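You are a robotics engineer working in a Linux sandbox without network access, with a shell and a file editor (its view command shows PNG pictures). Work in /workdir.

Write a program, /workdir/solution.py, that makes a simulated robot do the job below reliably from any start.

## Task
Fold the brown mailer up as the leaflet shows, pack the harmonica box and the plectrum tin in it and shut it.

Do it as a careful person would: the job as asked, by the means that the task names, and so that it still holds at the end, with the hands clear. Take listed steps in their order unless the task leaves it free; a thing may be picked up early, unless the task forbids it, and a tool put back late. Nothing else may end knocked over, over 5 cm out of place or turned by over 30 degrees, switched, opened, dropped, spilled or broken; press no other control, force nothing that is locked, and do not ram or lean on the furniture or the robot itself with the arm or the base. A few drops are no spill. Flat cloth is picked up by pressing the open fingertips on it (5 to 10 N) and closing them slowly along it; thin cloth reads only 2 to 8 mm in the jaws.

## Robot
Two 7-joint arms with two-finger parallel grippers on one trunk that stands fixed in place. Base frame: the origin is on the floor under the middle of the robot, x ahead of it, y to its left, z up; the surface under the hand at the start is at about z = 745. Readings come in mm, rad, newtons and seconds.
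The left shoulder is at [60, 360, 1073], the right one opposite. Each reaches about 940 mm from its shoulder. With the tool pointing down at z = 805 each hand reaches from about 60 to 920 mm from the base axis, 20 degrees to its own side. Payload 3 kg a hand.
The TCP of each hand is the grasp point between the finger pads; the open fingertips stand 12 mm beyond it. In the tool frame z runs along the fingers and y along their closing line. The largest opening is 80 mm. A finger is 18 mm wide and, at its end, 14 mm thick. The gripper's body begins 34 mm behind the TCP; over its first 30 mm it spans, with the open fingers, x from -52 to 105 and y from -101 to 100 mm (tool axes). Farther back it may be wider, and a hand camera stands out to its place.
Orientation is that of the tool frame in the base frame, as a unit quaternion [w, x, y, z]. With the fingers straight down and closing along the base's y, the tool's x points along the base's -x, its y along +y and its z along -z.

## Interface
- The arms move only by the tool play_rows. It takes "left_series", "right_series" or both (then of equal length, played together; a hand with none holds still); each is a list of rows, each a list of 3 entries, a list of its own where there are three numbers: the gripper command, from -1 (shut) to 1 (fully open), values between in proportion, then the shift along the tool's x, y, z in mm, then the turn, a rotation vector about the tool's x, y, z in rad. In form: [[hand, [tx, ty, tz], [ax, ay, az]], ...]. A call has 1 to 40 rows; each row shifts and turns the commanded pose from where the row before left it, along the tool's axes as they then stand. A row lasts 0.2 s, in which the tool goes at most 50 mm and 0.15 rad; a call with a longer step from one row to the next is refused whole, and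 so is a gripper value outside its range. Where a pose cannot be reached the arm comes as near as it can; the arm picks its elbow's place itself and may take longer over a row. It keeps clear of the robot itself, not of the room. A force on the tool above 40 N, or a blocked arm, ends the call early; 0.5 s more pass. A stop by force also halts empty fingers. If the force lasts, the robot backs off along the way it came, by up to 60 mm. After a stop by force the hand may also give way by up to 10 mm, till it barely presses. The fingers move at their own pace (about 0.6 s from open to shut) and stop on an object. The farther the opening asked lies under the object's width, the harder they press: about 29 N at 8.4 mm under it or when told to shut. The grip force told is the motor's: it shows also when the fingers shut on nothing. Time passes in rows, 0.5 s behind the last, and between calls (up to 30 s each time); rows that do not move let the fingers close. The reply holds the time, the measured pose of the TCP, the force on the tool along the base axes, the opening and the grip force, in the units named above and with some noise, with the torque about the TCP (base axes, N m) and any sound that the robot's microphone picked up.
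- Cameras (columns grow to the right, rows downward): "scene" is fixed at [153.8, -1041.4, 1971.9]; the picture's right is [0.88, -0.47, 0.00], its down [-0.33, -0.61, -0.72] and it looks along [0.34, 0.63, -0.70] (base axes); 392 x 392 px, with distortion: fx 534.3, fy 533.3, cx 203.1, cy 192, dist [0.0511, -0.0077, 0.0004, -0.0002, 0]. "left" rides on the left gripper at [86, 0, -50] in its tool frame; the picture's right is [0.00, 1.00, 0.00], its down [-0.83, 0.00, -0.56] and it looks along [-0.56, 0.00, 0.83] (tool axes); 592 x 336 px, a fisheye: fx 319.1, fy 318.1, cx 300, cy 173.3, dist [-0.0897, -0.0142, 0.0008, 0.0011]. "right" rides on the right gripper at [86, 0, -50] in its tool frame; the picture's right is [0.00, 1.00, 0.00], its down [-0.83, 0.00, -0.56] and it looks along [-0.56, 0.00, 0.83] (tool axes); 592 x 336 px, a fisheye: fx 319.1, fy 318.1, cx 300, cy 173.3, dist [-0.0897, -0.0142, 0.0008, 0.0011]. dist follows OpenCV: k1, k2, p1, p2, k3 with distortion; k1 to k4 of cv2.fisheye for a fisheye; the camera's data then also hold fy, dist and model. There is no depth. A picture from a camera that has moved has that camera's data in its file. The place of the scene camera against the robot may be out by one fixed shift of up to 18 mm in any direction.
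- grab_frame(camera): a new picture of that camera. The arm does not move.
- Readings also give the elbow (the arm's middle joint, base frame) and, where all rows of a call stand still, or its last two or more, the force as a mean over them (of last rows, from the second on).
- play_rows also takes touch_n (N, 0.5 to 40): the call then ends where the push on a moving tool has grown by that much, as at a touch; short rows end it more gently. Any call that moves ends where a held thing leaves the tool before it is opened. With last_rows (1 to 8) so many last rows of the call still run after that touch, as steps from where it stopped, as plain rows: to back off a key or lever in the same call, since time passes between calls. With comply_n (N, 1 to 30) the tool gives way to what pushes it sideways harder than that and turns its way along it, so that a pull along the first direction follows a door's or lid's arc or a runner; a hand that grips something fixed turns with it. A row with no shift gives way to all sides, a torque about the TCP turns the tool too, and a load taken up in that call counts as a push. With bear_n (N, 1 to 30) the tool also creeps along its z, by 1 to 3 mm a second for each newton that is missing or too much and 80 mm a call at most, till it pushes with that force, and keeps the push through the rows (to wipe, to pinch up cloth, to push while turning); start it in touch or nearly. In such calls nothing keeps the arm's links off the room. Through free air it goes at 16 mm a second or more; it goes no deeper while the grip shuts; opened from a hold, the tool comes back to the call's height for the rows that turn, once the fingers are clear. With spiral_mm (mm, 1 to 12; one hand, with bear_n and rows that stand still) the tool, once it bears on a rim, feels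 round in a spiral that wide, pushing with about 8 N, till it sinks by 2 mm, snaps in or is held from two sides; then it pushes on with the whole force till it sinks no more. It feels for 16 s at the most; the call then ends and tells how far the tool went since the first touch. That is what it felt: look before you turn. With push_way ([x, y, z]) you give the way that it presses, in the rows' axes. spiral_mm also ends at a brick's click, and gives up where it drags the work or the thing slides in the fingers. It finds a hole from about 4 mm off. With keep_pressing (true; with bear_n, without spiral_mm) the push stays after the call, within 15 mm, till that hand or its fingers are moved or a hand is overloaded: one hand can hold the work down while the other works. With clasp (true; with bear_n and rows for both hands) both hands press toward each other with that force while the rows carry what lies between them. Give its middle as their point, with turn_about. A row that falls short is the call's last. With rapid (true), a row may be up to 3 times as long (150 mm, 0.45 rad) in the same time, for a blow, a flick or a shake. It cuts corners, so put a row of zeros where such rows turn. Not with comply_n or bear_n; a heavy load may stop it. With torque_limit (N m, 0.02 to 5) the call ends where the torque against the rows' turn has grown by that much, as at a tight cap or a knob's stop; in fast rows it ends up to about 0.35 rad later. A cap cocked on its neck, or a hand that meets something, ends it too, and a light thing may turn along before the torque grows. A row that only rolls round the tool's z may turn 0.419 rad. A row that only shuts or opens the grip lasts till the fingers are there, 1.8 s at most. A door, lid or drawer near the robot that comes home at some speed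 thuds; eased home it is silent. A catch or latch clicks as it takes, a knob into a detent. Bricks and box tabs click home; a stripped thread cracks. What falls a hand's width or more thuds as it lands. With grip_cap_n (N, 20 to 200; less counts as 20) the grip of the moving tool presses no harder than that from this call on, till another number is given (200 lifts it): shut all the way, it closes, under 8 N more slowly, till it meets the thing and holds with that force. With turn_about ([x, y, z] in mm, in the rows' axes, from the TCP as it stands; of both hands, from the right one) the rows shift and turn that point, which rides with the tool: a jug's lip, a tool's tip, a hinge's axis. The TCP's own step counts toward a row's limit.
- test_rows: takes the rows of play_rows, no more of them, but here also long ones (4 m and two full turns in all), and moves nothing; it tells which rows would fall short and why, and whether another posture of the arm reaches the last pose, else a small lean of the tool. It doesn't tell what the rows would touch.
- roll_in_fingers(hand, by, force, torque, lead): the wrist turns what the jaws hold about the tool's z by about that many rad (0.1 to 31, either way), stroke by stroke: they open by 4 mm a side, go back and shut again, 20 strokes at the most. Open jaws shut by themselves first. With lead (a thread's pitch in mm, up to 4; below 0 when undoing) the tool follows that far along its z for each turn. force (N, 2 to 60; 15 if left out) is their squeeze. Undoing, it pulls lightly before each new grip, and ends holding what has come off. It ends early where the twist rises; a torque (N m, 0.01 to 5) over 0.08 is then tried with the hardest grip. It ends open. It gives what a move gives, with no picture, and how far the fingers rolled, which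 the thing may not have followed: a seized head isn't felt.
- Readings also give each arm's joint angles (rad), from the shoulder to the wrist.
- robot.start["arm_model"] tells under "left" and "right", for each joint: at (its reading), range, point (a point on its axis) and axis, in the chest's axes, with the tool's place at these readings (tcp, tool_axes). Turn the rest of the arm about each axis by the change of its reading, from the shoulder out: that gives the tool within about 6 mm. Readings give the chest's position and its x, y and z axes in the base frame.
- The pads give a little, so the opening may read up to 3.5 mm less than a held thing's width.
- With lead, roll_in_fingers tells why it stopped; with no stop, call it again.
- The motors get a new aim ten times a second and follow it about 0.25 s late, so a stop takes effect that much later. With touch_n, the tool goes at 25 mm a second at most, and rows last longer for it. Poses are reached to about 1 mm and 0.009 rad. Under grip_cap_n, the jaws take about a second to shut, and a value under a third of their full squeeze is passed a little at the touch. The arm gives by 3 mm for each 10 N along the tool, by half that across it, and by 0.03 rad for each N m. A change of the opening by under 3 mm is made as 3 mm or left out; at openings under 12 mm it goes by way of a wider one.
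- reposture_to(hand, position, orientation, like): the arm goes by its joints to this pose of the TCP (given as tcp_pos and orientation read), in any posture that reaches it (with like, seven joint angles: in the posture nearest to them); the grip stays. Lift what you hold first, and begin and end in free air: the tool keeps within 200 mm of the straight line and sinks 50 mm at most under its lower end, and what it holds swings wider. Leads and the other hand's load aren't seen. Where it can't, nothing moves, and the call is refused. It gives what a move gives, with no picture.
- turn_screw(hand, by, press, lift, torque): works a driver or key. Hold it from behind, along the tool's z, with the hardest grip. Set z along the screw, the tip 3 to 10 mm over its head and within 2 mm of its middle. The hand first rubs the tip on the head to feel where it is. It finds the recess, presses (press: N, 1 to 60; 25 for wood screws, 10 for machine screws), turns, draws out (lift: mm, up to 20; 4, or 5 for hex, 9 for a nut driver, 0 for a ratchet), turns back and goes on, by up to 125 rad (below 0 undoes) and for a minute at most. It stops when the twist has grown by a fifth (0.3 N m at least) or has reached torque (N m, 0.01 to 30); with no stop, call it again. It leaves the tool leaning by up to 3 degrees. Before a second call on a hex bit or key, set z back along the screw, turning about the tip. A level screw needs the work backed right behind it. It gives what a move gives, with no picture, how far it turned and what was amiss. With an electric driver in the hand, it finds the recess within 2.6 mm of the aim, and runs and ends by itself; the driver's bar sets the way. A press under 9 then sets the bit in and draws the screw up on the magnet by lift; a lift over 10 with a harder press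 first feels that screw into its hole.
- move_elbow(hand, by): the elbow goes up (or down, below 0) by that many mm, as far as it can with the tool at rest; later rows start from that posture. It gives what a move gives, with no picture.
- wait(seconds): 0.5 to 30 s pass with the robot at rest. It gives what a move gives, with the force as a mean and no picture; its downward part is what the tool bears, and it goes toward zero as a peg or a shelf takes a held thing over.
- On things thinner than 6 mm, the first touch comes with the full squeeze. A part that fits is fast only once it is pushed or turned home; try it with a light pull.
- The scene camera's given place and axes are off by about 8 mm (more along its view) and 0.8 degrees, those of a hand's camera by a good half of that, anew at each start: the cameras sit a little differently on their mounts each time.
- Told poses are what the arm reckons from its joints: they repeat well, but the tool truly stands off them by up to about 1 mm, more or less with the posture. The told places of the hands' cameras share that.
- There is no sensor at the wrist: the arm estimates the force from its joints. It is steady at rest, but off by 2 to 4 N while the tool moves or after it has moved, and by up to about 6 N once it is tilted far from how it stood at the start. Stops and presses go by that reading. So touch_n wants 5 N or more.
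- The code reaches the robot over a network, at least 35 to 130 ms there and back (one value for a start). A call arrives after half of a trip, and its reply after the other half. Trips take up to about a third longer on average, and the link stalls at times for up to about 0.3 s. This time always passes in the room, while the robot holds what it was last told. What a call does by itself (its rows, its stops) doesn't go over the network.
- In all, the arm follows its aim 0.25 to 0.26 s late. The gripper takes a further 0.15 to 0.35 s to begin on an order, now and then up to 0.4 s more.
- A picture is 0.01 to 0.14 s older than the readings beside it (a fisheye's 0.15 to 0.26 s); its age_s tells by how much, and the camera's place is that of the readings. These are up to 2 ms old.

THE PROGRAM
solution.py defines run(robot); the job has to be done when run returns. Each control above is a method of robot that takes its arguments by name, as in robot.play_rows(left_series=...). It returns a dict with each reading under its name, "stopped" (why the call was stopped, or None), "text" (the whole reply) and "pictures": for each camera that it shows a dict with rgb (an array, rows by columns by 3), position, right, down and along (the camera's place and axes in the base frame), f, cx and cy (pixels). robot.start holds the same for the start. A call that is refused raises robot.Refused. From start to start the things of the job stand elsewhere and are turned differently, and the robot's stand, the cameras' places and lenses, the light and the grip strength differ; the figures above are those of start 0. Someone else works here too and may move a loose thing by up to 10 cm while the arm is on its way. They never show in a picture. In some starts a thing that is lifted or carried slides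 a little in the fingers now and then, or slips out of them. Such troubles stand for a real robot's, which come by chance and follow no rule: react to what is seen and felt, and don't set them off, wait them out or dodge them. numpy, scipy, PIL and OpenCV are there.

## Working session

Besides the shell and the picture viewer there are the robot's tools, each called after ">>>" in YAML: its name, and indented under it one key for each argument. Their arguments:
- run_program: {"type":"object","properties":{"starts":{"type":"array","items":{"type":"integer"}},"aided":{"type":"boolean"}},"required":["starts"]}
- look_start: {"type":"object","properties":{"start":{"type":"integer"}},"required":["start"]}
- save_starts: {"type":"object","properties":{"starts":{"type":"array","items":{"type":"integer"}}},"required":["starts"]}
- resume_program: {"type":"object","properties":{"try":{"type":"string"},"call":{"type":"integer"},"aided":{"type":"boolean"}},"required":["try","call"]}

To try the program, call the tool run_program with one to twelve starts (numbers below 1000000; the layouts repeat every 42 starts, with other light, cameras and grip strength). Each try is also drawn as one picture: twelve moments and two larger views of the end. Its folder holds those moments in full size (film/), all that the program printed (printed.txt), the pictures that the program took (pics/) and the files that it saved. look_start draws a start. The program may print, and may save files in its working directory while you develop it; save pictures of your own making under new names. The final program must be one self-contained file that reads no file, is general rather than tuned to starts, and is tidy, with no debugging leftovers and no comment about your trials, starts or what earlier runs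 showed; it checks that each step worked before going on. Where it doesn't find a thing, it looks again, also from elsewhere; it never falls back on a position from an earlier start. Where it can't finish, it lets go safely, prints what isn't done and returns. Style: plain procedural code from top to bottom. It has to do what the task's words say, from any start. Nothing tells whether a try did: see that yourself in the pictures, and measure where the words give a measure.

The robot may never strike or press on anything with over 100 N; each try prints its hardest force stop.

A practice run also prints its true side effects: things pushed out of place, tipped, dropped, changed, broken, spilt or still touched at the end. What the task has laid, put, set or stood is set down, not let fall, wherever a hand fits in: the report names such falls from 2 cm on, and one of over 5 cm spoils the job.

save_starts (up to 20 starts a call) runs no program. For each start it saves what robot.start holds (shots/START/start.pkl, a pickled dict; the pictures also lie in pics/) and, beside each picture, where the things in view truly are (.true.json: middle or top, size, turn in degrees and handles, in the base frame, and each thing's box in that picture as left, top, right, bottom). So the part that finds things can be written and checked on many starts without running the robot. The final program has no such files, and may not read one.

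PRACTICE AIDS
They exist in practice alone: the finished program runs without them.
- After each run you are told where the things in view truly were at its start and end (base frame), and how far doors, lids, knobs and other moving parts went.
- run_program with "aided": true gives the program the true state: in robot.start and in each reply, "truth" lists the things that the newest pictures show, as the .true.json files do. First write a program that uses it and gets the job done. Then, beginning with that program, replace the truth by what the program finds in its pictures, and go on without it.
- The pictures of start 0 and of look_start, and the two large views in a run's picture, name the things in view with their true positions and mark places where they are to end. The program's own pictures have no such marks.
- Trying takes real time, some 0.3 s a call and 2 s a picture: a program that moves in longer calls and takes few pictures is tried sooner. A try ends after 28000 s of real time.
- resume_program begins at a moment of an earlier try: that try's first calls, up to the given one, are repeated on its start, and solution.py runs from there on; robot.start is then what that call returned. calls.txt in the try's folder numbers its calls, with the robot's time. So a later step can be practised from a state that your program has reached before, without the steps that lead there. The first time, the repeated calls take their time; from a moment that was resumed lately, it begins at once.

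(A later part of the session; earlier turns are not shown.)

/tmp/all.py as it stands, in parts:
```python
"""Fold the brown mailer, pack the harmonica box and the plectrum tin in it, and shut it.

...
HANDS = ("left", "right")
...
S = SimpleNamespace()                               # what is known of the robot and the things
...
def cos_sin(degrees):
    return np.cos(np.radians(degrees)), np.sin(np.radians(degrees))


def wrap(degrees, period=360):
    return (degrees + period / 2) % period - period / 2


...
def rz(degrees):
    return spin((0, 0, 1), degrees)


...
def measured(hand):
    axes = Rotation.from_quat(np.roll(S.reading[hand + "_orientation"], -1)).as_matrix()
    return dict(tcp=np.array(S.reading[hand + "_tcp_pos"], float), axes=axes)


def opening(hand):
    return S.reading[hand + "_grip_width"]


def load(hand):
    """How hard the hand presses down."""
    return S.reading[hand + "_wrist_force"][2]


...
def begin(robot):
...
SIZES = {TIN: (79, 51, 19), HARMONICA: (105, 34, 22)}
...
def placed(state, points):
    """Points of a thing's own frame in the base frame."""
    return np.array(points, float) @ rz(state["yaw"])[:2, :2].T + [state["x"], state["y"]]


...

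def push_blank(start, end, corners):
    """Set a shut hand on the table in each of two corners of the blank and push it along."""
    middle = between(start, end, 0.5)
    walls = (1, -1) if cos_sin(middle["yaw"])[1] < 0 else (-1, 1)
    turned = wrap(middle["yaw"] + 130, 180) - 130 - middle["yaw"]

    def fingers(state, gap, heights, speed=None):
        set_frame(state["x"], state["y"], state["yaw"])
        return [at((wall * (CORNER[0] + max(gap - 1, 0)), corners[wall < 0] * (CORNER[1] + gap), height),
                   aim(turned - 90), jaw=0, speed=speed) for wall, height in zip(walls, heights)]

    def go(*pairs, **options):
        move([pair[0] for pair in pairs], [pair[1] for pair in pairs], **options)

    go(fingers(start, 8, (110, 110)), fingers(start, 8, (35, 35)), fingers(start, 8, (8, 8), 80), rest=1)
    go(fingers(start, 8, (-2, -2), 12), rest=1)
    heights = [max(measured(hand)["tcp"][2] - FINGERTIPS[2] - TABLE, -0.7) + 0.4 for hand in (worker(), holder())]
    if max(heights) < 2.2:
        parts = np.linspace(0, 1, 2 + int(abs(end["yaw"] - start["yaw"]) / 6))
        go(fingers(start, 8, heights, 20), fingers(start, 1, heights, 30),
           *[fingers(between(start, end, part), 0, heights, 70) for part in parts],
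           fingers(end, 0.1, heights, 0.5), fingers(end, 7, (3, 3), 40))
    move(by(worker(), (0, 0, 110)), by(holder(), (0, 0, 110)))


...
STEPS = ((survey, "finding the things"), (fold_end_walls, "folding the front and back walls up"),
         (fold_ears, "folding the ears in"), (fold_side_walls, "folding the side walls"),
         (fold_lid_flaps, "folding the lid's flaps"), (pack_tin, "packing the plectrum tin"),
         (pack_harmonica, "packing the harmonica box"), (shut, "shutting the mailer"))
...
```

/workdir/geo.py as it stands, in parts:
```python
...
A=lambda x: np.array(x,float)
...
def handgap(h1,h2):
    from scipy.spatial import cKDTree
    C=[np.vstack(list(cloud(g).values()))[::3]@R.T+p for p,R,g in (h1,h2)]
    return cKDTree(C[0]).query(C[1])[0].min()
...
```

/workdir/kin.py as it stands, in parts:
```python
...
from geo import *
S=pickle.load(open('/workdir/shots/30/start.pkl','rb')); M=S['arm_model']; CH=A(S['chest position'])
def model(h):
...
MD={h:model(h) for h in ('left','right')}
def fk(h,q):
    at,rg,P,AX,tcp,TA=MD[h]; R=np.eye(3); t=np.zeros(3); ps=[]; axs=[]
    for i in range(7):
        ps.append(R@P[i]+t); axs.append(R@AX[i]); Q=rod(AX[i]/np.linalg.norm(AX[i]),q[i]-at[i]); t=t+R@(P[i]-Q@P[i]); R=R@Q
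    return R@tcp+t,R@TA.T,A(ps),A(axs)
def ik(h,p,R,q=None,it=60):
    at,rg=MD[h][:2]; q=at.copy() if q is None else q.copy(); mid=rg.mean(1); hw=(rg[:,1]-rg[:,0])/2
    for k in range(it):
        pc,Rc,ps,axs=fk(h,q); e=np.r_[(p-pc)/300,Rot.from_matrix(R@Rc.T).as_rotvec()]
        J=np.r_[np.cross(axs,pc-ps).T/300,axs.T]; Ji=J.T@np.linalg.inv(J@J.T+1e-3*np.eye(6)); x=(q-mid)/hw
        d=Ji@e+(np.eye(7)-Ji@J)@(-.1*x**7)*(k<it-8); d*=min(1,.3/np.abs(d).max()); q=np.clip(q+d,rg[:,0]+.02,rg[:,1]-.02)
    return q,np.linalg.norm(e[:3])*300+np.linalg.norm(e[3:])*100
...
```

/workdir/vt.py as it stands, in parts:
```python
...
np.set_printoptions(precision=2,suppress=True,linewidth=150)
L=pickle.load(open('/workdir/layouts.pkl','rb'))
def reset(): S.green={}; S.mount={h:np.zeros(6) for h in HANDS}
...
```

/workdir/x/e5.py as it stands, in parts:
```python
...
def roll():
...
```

```bash
cd /workdir && cat > x/shim.py <<'EOF'


# ================================================================ DEV SHIM
import pickle, re, base64, zlib, traceback, time
np.set_printoptions(suppress=True, precision=1, linewidth=200)
D = SimpleNamespace(T={}, calls=0, views=[], old={}, states={}, rec=[], depth=0, fresh=set())
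def print(*a):
    with open('log.txt', 'a') as f: f.write(' '.join(str(x) for x in a) + '\n')
LONG = {'front': 'front wall', 'back': 'back wall', 'lid': 'lid', 'tuck': 'tuck flap'}
SHORT = {'front': 'F', 'back': 'B', 'lid': 'L', 'tuck': 'T'}
for _s in HANDS:
    for _a, _b, _c in (('front ear', 'front ear', 'fe'), ('back ear', 'back ear', 'be'), ('wing', 'lid wing', 'w'), ('outer', 'outer wall', 'o'), ('top', 'wall top', 't'), ('inner', 'inner wall', 'i')):
        LONG[_s + ' ' + _a] = _s + ' ' + _b; SHORT[_s + ' ' + _a] = _s[0] + _c
def d_truth(r):
    for t in r.get('truth') or []: D.T[t['name'].replace('brown mailer ', '')] = t
    D.fresh = {t['name'].replace('brown mailer ', '') for t in r.get('truth') or []} or D.fresh
def d_state(name='brown mailer'):
    if name not in D.T: return None
    t = D.T[name]; s = dict(x=t['centre'][0], y=t['centre'][1], yaw=t['yaw'])
    if name == 'brown mailer':
        s.update({k: D.T[v]['now'] for k, v in LONG.items() if v in D.T}, tip=t['tilt'] if t['tilt'] > 8 else 0)
        if s['tip']: s['x'], s['y'] = placed(s, (0, -56.5 * (1 - cos_sin(s['tip'])[0])))
    return s
def d_diff(s, t, per=360):
    if s is None or t is None: return 'None'
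    e = rz(t['yaw'])[:2, :2].T @ [s['x'] - t['x'], s['y'] - t['y']]
    return '%.1f,%.1f,%.1f' % (*e, wrap(s['yaw'] - t['yaw'], per))
def d_status(tag):
    s = '%d %.0fs %s%s' % (D.calls, S.reading['time_s'], '  ' * D.depth, tag)
    for h in HANDS:
        F = S.axes.T @ S.reading[h + '_wrist_force']; e = S.axes.T @ (measured(h)['tcp'] - S.aimed[h]['tcp']); w = opening(h); bits = ''
        if np.linalg.norm(F) > 6: bits += ' F%d,%d,%d' % tuple(np.round(F))
        if np.linalg.norm(e) > 3: bits += ' e%d,%d,%d' % tuple(np.round(e))
        if abs(w - S.jaw[h]) > 1.5: bits += ' w%.1f' % w
        if bits: s += ' |' + h[0] + bits
    t = d_state()
    if t:
        ch = ['%s=%.0f' % (SHORT[k], t[k]) for k in SHORT if k in t and abs(t[k] - D.old.get(k, 0)) > 2.5]
        for k in SHORT:
            if k in t and abs(t[k] - D.old.get(k, 0)) > 2.5: D.old[k] = t[k]
        if ch: s += ' > ' + ' '.join(ch)
        m = D.T['brown mailer']; c = S.axes.T @ (np.array(m['centre']) - S.origin) - [0, 0, 1]; dy = wrap(m['yaw'] - S.yaw)
        if hasattr(S, 'place') and (np.abs(c).max() > 2.5 or abs(dy) > 1.5 or m['tilt'] > 2): s += ' M%d,%d,%d y%d t%d' % (*np.round(c), dy, m['tilt'])
    return s
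class DRobot:
    def __init__(s, robot): s.r = robot; s.start = robot.start; s.Refused = robot.Refused; d_truth(robot.start)
    def __getattr__(s, name):
        def call(**k):
            D.calls += 1; r = getattr(s.r, name)(**k); d_truth(r)
            if name != 'grab_frame':
                extra = [re.sub(r'out of reach, approached as far as the arm can|the arm would|\(1 is at the shoulder.*?\)|\(the readings are.*', '', l)[:110] for l in r['text'].split('\n') if l and not l.startswith(('left_', 'right_', 'chest', 'time_s', 'left joints', 'right joints', 'stops so far'))]
                if extra: print('   !! call', D.calls, extra)
            return r
        return call
def d_wrap(name, after=None, quiet=False):
    f = globals()[name]
    def g(*a, **k):
        D.depth += not quiet
        try: out = f(*a, **k)
        finally: D.depth -= not quiet
        if after: out = after(out, *a, **k)
        if not quiet: print(d_status(name + ('-' if S.side < 0 else '') + (' ' + a[0][:4] if a and isinstance(a[0], str) else '')))
        return out
    globals()[name] = g
def d_shot(view, hand):
    D.views.append(dict(call=D.calls, hand=hand, pic={k: v for k, v in view.items() if k not in ('chroma', 'masks')}, truth=dict(D.T), fresh=set(D.fresh), belief=dict(getattr(S, 'mailer', {})), items=dict(S.items), mount=dict(S.mount), green=dict(S.green), side=S.side))
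    return view
def d_track(ok, views, changed):
    t = d_state(); D.views[-1]['changed'] = changed; D.views[-1]['n'] = len(views)
    if t:
        off = ['%s %.0f/%.0f' % (SHORT.get(k, k), S.mailer.get(k, 0), t[k]) for k in list(SHORT) + ['tip'] if k in t and (k in changed or abs(S.mailer.get(k, 0) - t[k]) > 7) and (k == 'tip' or LONG[k] in D.fresh)]
        print('      seen', 'ok' if ok else 'LOST', d_diff(S.mailer, t), '; '.join(off))
        if USE_TRUTH:
            if not ok or max(abs(float(v)) for v in d_diff(S.mailer, t).split(',')) > 3.5: S.mailer.update(x=t['x'], y=t['y'], yaw=t['yaw'])
            S.mailer.update({k: v for k, v in t.items() if k in LONG and LONG[k] in D.fresh and abs(S.mailer.get(k, 0) - v) > 7}); return True
    else: print('      seen', ok, {SHORT.get(k, k): round(v) for k, v in S.mailer.items() if k in changed or k in ('x', 'y', 'yaw')})
    return ok
def d_item(s, name, views, z=0):
    if len(views) == 1 or s is None: print('      item', name[:4], d_diff(s, d_state(name), 180), 'true', D.T.get(name, {}).get('centre'), D.T.get(name, {}).get('tilt'))
    return s
def d_blank(s, views):
    print('      blank', s and np.round(list(s.values())), d_diff(s, d_state())); return s
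def d_move(ok, *a, **k):
    if VERBOSE and any(f.name in VERBOSE for f in traceback.extract_stack()[-5:]): print(d_status('.'))
    D.rec.append(dict(call=D.calls, T=dict(D.T), r={k: v for k, v in S.reading.items() if k.startswith(('left', 'right', 'time'))}))
    return ok
def d_survey(out):
    print('      edge %.0f place' % S.edge, [int(v) for v in S.place.values()], d_diff(S.mailer, d_state())); return out
def d_push(out, start, end, corners):
    print('      push to', np.round(list(end.values())), corners); return out
d_wrap('shoot', d_shot, True); d_wrap('track', d_track, True); d_wrap('find_item', d_item, True); d_wrap('find_blank', d_blank, True); d_wrap('move', d_move, True)
d_wrap('survey', d_survey); d_wrap('push_blank', d_push, True)
for _n in ('pick park carry start_back_wall fold_front_wall fold_back_wall fold_back_ear fold_front_ear hold_flap hold_leaning_front hold_upright_front straighten_walls '
           'raise_side_wall roll_inner_wall latch_inner_wall fold_wing hold_top fold_tuck shut_lid back_off seek').split(): d_wrap(_n)
def run(robot):
    begin(DRobot(robot)); first = 0
    if RESUME:
        st = pickle.loads(zlib.decompress(base64.b64decode(RESUME))); first = st.pop('step'); D.calls = st.pop('calls'); D.T = {**st.pop('T'), **D.T}; vars(S).update(st)
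    try:
        for i, (step, what) in enumerate(STEPS):
            if i < first: continue
            D.states[i] = dict({k: v for k, v in vars(S).items() if k not in ('robot', 'reading')}, step=i, calls=D.calls, T=dict(D.T)); D.states[i] = pickle.loads(pickle.dumps(D.states[i]))
            if i >= LAST: break
            print('#### step', i, step.__name__, 'from call', D.calls); globals()[step.__name__]()
        else:
            print('DONE')
            if D.T: S.robot.grab_frame(camera='scene'); D.old = {}; print(d_status('end'), [np.round(S.axes.T @ (np.array(D.T[k]['centre']) - S.origin)) for k in SIZES if k in D.T])
    except (RuntimeError, robot.Refused) as trouble:
        print(d_status('FAILED %s' % trouble)); print(' < '.join('%s:%d' % (f.name, f.lineno) for f in traceback.extract_tb(trouble.__traceback__)[::-1] if f.name != 'g'))
    except Exception:
        print('CRASH', traceback.format_exc())
    finally:
        pickle.dump(D.views, open('views.pkl', 'wb')); pickle.dump(D.states, open('states.pkl', 'wb')); pickle.dump(D.rec, open('rec.pkl', 'wb'))
EOF
cat > mk <<'EOF'
#!/usr/bin/env python3
"""mk [final] [truth] [last=N] [resume=RUN:STEP] [verbose=f,g] [extra=file]: build solution.py"""
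import sys,glob,pickle,base64,zlib,ast
o=dict((a.split('=')+[1])[:2] for a in sys.argv[1:])
src=''.join(open(f).read() for f in sorted(glob.glob('/workdir/p/[0-9]_*.py')))
if 'final' not in o:
    res=None
    if 'resume' in o:
        r,s=o['resume'].split(':'); d=glob.glob('/workdir/runs/*%s*'%r)[-1]; st=pickle.load(open(d+'/states.pkl','rb'))[int(s)]
        print('resume',d.split('/')[-1],'call',st['calls']); res=base64.b64encode(zlib.compress(pickle.dumps(st)))
    src+='\nUSE_TRUTH=%r; LAST=%d; VERBOSE=%r; RESUME=%r\n'%('truth' in o,int(o.get('last',99)),str(o.get('verbose','')).split(',') if 'verbose' in o else [],res)
    if 'extra' in o: src+=open(o['extra']).read()
    src+=open('/workdir/x/shim.py').read()
ast.parse(src); open('/workdir/solution.py','w').write(src)
EOF
cat > dry.py <<'EOF'
"""dry.py [layout ...] | place=x,y : kinematic dry run of the final program with stand-in vision"""
import sys,os,glob,traceback; sys.path.insert(0,'/workdir'); os.chdir('/tmp')
from kin import *
import geo
def segd(a,b,c,d):
    t=np.linspace(0,1,6)[:,None]; return np.linalg.norm((a+t*(b-a))[:,None]-(c+t*(d-c))[None],axis=-1).min()
class Fake:
    class Refused(Exception): pass
    def __init__(s):
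        s.q={h:MD[h][0].copy() for h in MD}; s.P={h:fk(h,s.q[h])[:2] for h in MD}; s.g={h:80 for h in MD}; s.t=0; s.w={}; s.start=s.rep()
    def rep(s):
        r=dict(time_s=s.t,heard='click, click',stopped=None,text='')
        for h in MD:
            q=Rot.from_matrix(s.P[h][1]).as_quat(); r.update({h+'_tcp_pos':s.P[h][0],h+'_orientation':np.roll(q,1),h+'_wrist_force':[0,0,0],h+'_grip_width':max(3,s.g[h])})
        return r
    def reposture_to(s,hand,position,orientation,like):
        s.P[hand]=(A(position),Rot.from_quat(np.roll(orientation,-1)).as_matrix()); s.q[hand]=ik(hand,*s.P[hand],A(like))[0]; return s.rep()
    def play_rows(s,**k):
        rows={h:k[h+'_series'] for h in MD if h+'_series' in k}; s.t+=.6
        st=[f for f in traceback.extract_stack()[:-2] if f.filename=='prog']; where='%s%s:%d'%(st[-1].name,'-'*(ns['S'].side<0),st[-1].lineno)
        def rec(kind,v,lim,x=''):
            if v<lim and v<s.w.get((where,kind),(1e9,))[0]: s.w[where,kind]=(v,x,i)
        for i in range(len(next(iter(rows.values())))):
            s.t+=.2
            for h in rows:
                g,d,a=rows[h][i]; assert np.linalg.norm(d)<=50 and np.linalg.norm(a)<=.15 and abs(g)<=1,where
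                p,R=s.P[h]; s.P[h]=(p+R@A(d),R@Rot.from_rotvec(a).as_matrix()); s.g[h]=round(40*g+40)
                s.q[h],e=ik(h,*s.P[h],s.q[h],10); rg=MD[h][1]; m=np.minimum(s.q[h]-rg[:,0],rg[:,1]-s.q[h])
                rec(h[0]+'j',m.min(),.08,m.argmin()+1); rec('err',-e,-4,h[0])
            pts={h:fk(h,s.q[h])[2] for h in MD}
            rec('wrists',np.linalg.norm(pts['left'][5]-pts['right'][5]),250); rec('armz',min(pts[h][5][2] for h in MD)-745,130)
            if np.linalg.norm(s.P['left'][0]-s.P['right'][0])<260: rec('hands',geo.handgap(*[(*s.P[h],s.g[h]) for h in MD]),15)
        return s.rep()
src=''.join(open(f).read() for f in sorted(glob.glob('/workdir/p/[0-9]_*.py'))); open('/tmp/all.py','w').write(src)
L=pickle.load(open('/workdir/layouts.pkl','rb'))
for arg in sys.argv[1:]:
    ns={}; exec(compile(src,'prog','exec'),ns); S=ns['S']; n,*opt=arg.split(','); T=L[int(n)]; G=ns['GRID']
    g=lambda k:dict(x=T[k]['centre'][0],y=T[k]['centre'][1],yaw=T[k]['yaw'])
    edge,left=pickle.load(open('/workdir/tables.pkl','rb'))[int(n)]
    def survey():
        S.mailer=g('brown mailer'); S.items={k:g(k) for k in ns['SIZES']}; S.edge=edge; S.top=(G[...,0]>edge)&(G[...,1]<left)
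        S.clutter=(G[...,0]>edge+480)&(G[...,1]<left-130)&(G[...,1]>left-560)|S.top&(G[...,1]<left-760)
        S.place=dict(x=np.clip(480,edge+120,edge+160),y=np.clip(0,left-380,left-300),yaw=-90); print('##',arg,edge,left,list(S.place.values()))
    def push(start,end,c,f=ns['push_blank']): f(start,end,c); S.mailer=dict(end)
    def park(name,spot,f=ns['park']): print('  park',name,spot); f(name,spot)
    ns.update(push_blank=push,park=park,shoot=lambda h:None,update_items=lambda v:None,find_blank=lambda v:S.mailer,track=lambda v,c:True,find_item=lambda n,v,z=0:dict(S.items[n]),has_item=lambda n:True,
              bear_down=lambda f:ns['move'](hold=ns['by'](ns['holder'](),(0,0,-7))),look_inside=lambda n,c=[0]:(ns['move'](ns['at']((45,0,200),ns['aim'](0,-12),jaw=80)),c.append(0),(0,30*(len(c)>2),0))[-1])
    ns['STEPS']=((survey,''),(ns['lay_out'],'')) if opt else ((survey,''),)+ns['STEPS'][1:]
    rb=Fake(); ns['run'](rb); print('  %.0fs'%rb.t,'; '.join('%s %s%s=%.2f@%d'%(w,k,x,v,i) for (w,k),(v,x,i) in rb.w.items()))
EOF
python3 - <<'EOF'
import pickle,numpy as np
L=pickle.load(open('/workdir/layouts.pkl','rb')); off={'reel nut':(110,-780),'reel table':(185,-795),'empty reel':(310,-827),'guide roller':(195,-875),'playback head':(60,-860)}
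T={}
for n in range(42):
    k=[k for k in off if k in L[n]]
    T[n]=(L[n][k[0]]['centre'][0]-off[k[0]][0],L[n][k[0]]['centre'][1]-off[k[0]][1]) if k else None
print(T); pickle.dump(T,open('/workdir/tables.pkl','wb'))
EOF
time python3 dry.py 30
```

```text
{0: (430.0, 325.0), 1: None, 2: (430.0, 375.0), 3: None, 4: (380.0, 325.0), 5: None, 6: (380.0, 325.0), 7: (380.0, 425.0), 8: None, 9: (380.0, 425.0), 10: None, 11: (330.0, 425.0), 12: (380.0, 425.0), 13: (330.0, 325.0), 14: None, 15: None, 16: None, 17: (430.0, 325.0), 18: (380.0, 325.0), 19: (430.0, 375.0), 20: (380.0, 425.0), 21: (280.0, 275.0), 22: (480.0, 275.0), 23: None, 24: (430.0, 375.0), 25: (380.0, 425.0), 26: None, 27: None, 28: None, 29: (430.0, 275.0), 30: (280.0, 375.0), 31: (430.0, 375.0), 32: None, 33: (380.0, 375.0), 34: None, 35: (380.0, 425.0), 36: (430.0, 425.0), 37: (380.0, 375.0), 38: (330.0, 425.0), 39: (280.0, 325.0), 40: (430.0, 275.0), 41: (280.0, 275.0)}
## 30 280.0 375.0 [np.float64(440.0), np.float64(0.0), -90]
  park harmonica box {'x': np.int64(600), 'y': np.int64(220), 'yaw': -90}
The mailer is folded, packed and shut.
  421s fold_front_wall:904 rj4=0.02@12; fold_front_wall:911 rj3=0.02@6; fold_front_wall:911 errr=-6.84@6; fold_front_wall:912 rj3=0.07@0; sweep_ear:966 rj6=0.02@22; sweep_ear:966 errr=-50.54@0; sweep_ear:967 rj6=0.05@0; sweep_ear:964 rj4=0.02@8; sweep_ear:964 errr=-77.84@11; sweep_ear-:966 lj6=0.02@22; sweep_ear-:966 errl=-50.58@0; sweep_ear-:967 lj6=0.06@0; sweep_ear-:964 lj4=0.02@8; sweep_ear-:964 errl=-77.86@11; roll_inner_wall:1059 hands=7.61@12; roll_inner_wall:1062 hands=7.63@0; latch_inner_wall:1071 hands=7.90@2; latch_inner_wall:1072 hands=8.31@0; latch_inner_wall:1074 hands=8.15@1; latch_inner_wall:1075 hands=10.80@0; latch_inner_wall:1077 hands=10.93@1; latch_inner_wall:1078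 hands=10.61@5; latch_inner_wall:1080 hands=10.91@0; latch_inner_wall:1081 hands=13.00@0; roll_inner_wall-:1059 hands=6.33@11; roll_inner_wall-:1062 hands=7.37@0; latch_inner_wall-:1071 hands=7.77@1; latch_inner_wall-:1072 hands=8.52@0; latch_inner_wall-:1074 hands=8.16@0; latch_inner_wall-:1075 hands=10.38@3; latch_inner_wall-:1077 hands=10.42@0; latch_inner_wall-:1078 hands=10.36@0; latch_inner_wall-:1080 hands=10.41@1; latch_inner_wall-:1081 hands=11.68@0; fold_wing:1110 rj2=0.06@14
real	0m12.736s
user	0m12.768s
sys	0m0.090s
```

```bash
cd /workdir; ls; wc -l p/*.py x/shim.py
```

```text
__pycache__
an
dev.py
dry.py
gd.py
geo.py
go
kin.py
layouts.pkl
leaflets.pkl
lg
mk
oris.pkl
p
pics
runs
shots
solution.py
srch.py
srch2.py
srch3.py
start0
sweep.py
t1.py
tables.pkl
v
vt.py
x
  215 p/1_base.py
  285 p/2_sight.py
  294 p/3_layout.py
  357 p/4_fold.py
  179 p/5_pack.py
  113 x/shim.py
 1443 total
```

```bash
cd /workdir; cat p/1_base.py
```

```text
"""Fold the brown mailer, pack the harmonica box and the plectrum tin in it, and shut it.

Lengths are in mm and angles in degrees. Moves are given in the mailer's frame: the origin lies on
the table under the middle of its floor, X points to its right wall, Y to its lid and Z up. Each
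step is written for the right side, where the right hand is the worker and the left the holder;
S.side = -1 mirrors it. A step that fails raises RuntimeError.
"""
from types import SimpleNamespace

import cv2
import numpy as np
from scipy.spatial.transform import Rotation

TABLE = 745.0
HANDS = ("left", "right")
ROW_TIME = 0.2
STIFFNESS = 2.7                                     # N for each mm that a hand is aimed into a thing
ELBOW_UP = [-0.4, 0.6, 0.7, 2.2, -0.5, 0.6, 0.7]    # a posture that keeps the two wrists apart
FINGERTIPS = (0, 0, 12)                             # points of the tool frame
TCP = (0, 0, 0)
FINGER = 13.2                                       # thickness of a fingertip

S = SimpleNamespace()                               # what is known of the robot and the things


# ---------------------------------------------------------------- geometry

def cos_sin(degrees):
    return np.cos(np.radians(degrees)), np.sin(np.radians(degrees))


def wrap(degrees, period=360):
    return (degrees + period / 2) % period - period / 2


def spin(axis, degrees):
    """Rotation matrix about a unit vector."""
    x, y, z = axis
    cross = np.array([[0, -z, y], [z, 0, -x], [-y, x, 0]], float)
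    c, s = cos_sin(degrees)
    return np.eye(3) + s * cross + (1 - c) * cross @ cross


def rx(degrees):
    return spin((1, 0, 0), degrees)


def ry(degrees):
    return spin((0, 1, 0), degrees)


def rz(degrees):
    return spin((0, 0, 1), degrees)


def aim(azimuth, pitch=0, roll=0):
    """Tool axes with the fingers down and the camera toward the azimuth.

    Pitch leans the hand's body toward the camera, roll along the closing line.
    """
    return rz(azimuth) @ np.diag([1.0, -1, -1]) @ ry(-pitch) @ rx(roll)


def set_frame(x, y, yaw):
    S.origin, S.yaw, S.axes = np.array([x, y, TABLE]), yaw, rz(yaw)


def local(x, y):
    """A place on the table in the frame of the present step."""
    return (S.axes.T @ (np.array([x, y, TABLE]) - S.origin))[:2] * [S.side, 1]


# ---------------------------------------------------------------- moving the hands

def worker():
    return "right" if S.side > 0 else "left"


def holder():
    return "left" if S.side > 0 else "right"


def at(place, axes, point=FINGERTIPS, jaw=None, speed=None):
    """Waypoint that brings a point of the tool to a place; the jaws open to `jaw` on the way."""
    mirror = np.diag([S.side, 1, 1])
    tcp = S.origin + S.axes @ mirror @ (np.array(place, float) - axes @ point)
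    return dict(tcp=tcp, axes=S.axes @ mirror @ axes @ np.diag([1, S.side, 1]), jaw=jaw, speed=speed)


def by(hand, shift=(0, 0, 0), jaw=None, speed=None):
    """Waypoint at a shift from where the hand is aimed now."""
    now = S.aimed[hand]
    tcp = now["tcp"] + S.axes @ (np.array(shift, float) * [S.side, 1, 1])
    return dict(tcp=tcp, axes=now["axes"], jaw=jaw, speed=speed)


def mirrored(point):
    """The same waypoint for the other hand, on the mailer's other side."""
    mirror = S.axes @ np.diag([-1, 1, 1]) @ S.axes.T
    return dict(point, tcp=S.origin + mirror @ (point["tcp"] - S.origin),
                axes=mirror @ point["axes"] @ np.diag([1, -1, 1]))


def measured(hand):
    axes = Rotation.from_quat(np.roll(S.reading[hand + "_orientation"], -1)).as_matrix()
    return dict(tcp=np.array(S.reading[hand + "_tcp_pos"], float), axes=axes)


def opening(hand):
    return S.reading[hand + "_grip_width"]


def load(hand):
    """How hard the hand presses down."""
    return S.reading[hand + "_wrist_force"][2]


def note(reply):
    S.reading = reply
    S.clicks += str(reply.get("heard")).count("click")


def count_rows(hand, path, speed):
    """How many rows each leg of a path takes."""
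    counts, last = [], S.aimed[hand]
    for point in path:
        stride = (point["speed"] or speed) * ROW_TIME
        shift = np.linalg.norm(point["tcp"] - last["tcp"])
        turn = Rotation.from_matrix(last["axes"].T @ point["axes"]).magnitude()
        counts.append(max(1, int(np.ceil(max(shift / stride, turn / min(0.14, stride / 150)) - 1e-6))))
        last = point
    return counts


def make_rows(hand, path, counts):
    rows = []
    for point, count in zip(path, counts):
        last = S.aimed[hand]
        if point["jaw"] is not None:
            S.jaw[hand] = float(point["jaw"])
        shift = (point["tcp"] - last["tcp"]) / count
        turn = Rotation.from_matrix(last["axes"].T @ point["axes"]).as_rotvec() / count
        for i in range(count):
            axes = last["axes"] @ Rotation.from_rotvec(turn * i).as_matrix()
            rows.append([S.jaw[hand] / 40 - 1, (axes.T @ shift).tolist(), turn.tolist()])
        S.aimed[hand] = dict(tcp=point["tcp"], axes=point["axes"])
    return rows


def move(work=None, hold=None, speed=200, rest=0, may_stop=False, **options):
    """Take the worker and the holder along their waypoints, then stand still for `rest` rows.

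    Paths with equally many waypoints keep in step. Returns whether the end was reached.
    """
    paths = {hand: [path] if isinstance(path, dict) else path
             for hand, path in ((worker(), work), (holder(), hold)) if path}
    counts = {hand: count_rows(hand, path, speed) for hand, path in paths.items()}
    if len(counts) == 2 and len(counts["left"]) == len(counts["right"]):
        counts = dict.fromkeys(HANDS, np.maximum(counts["left"], counts["right"]))
    rows = {hand: make_rows(hand, path, counts[hand]) for hand, path in paths.items()}
    total = max(map(len, rows.values())) + rest
    for hand in rows:
        rows[hand] += [[S.jaw[hand] / 40 - 1, [0, 0, 0], [0, 0, 0]]] * (total - len(rows[hand]))
    for first in range(0, total, 40):
        note(S.robot.play_rows(**{hand + "_series": rows[hand][first:first + 40] for hand in rows}, **options))
        if S.reading["stopped"] or any("out of reach" in key for key in S.reading):
            for hand in rows:
                S.aimed[hand] = measured(hand)
            if may_stop:
                return False
            raise RuntimeError("a move was cut short: %s" % (S.reading["stopped"] or "out of reach"))
    return True


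def settle(hand):
    """With the hand at rest in free air, drop any offset between its aim and its place."""
    now, aimed = measured(hand), S.aimed[hand]
    if np.linalg.norm(now["tcp"] - aimed["tcp"]) > 1.5:
        aimed["tcp"] = now["tcp"]
    if Rotation.from_matrix(now["axes"].T @ aimed["axes"]).magnitude() > 0.02:
        aimed["axes"] = now["axes"]


def reposture(hand, point):
    """Go to a waypoint in free air and arrive with the elbow up."""
    orientation = np.roll(Rotation.from_matrix(point["axes"]).as_quat(), 1)
    note(S.robot.reposture_to(hand=hand, position=point["tcp"].tolist(),
                              orientation=orientation.tolist(), like=ELBOW_UP))
    S.aimed[hand] = dict(tcp=point["tcp"], axes=point["axes"])
    settle(hand)


def bear_down(force):
    """Lower the holder from 7 mm above the card until it presses on it with the force, and stay."""
    hand = holder()
    free = load(hand)
    move(hold=by(hand, (0, 0, -7 - 0.6 * force / STIFFNESS)), speed=10, rest=2)
    for _ in range(3):
        missing = force - (load(hand) - free)
        if abs(missing) < 2.5:
            return
        move(hold=by(hand, (0, 0, -np.clip(missing / STIFFNESS, -3, 3))), speed=8, rest=2)
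    if abs(force - (load(hand) - free)) > 6:
        raise RuntimeError("the holding hand does not bear on the mailer")


def begin(robot):
    S.robot, S.reading, S.clicks, S.side = robot, robot.start, 0, 1
    S.aimed = {hand: measured(hand) for hand in HANDS}
    S.jaw = dict.fromkeys(HANDS, 80.0)
    S.green, S.mount = {}, dict.fromkeys(HANDS, np.zeros(6))
    S.items, S.carried, S.holding = {}, None, False
    set_frame(500, 0, -90)
```

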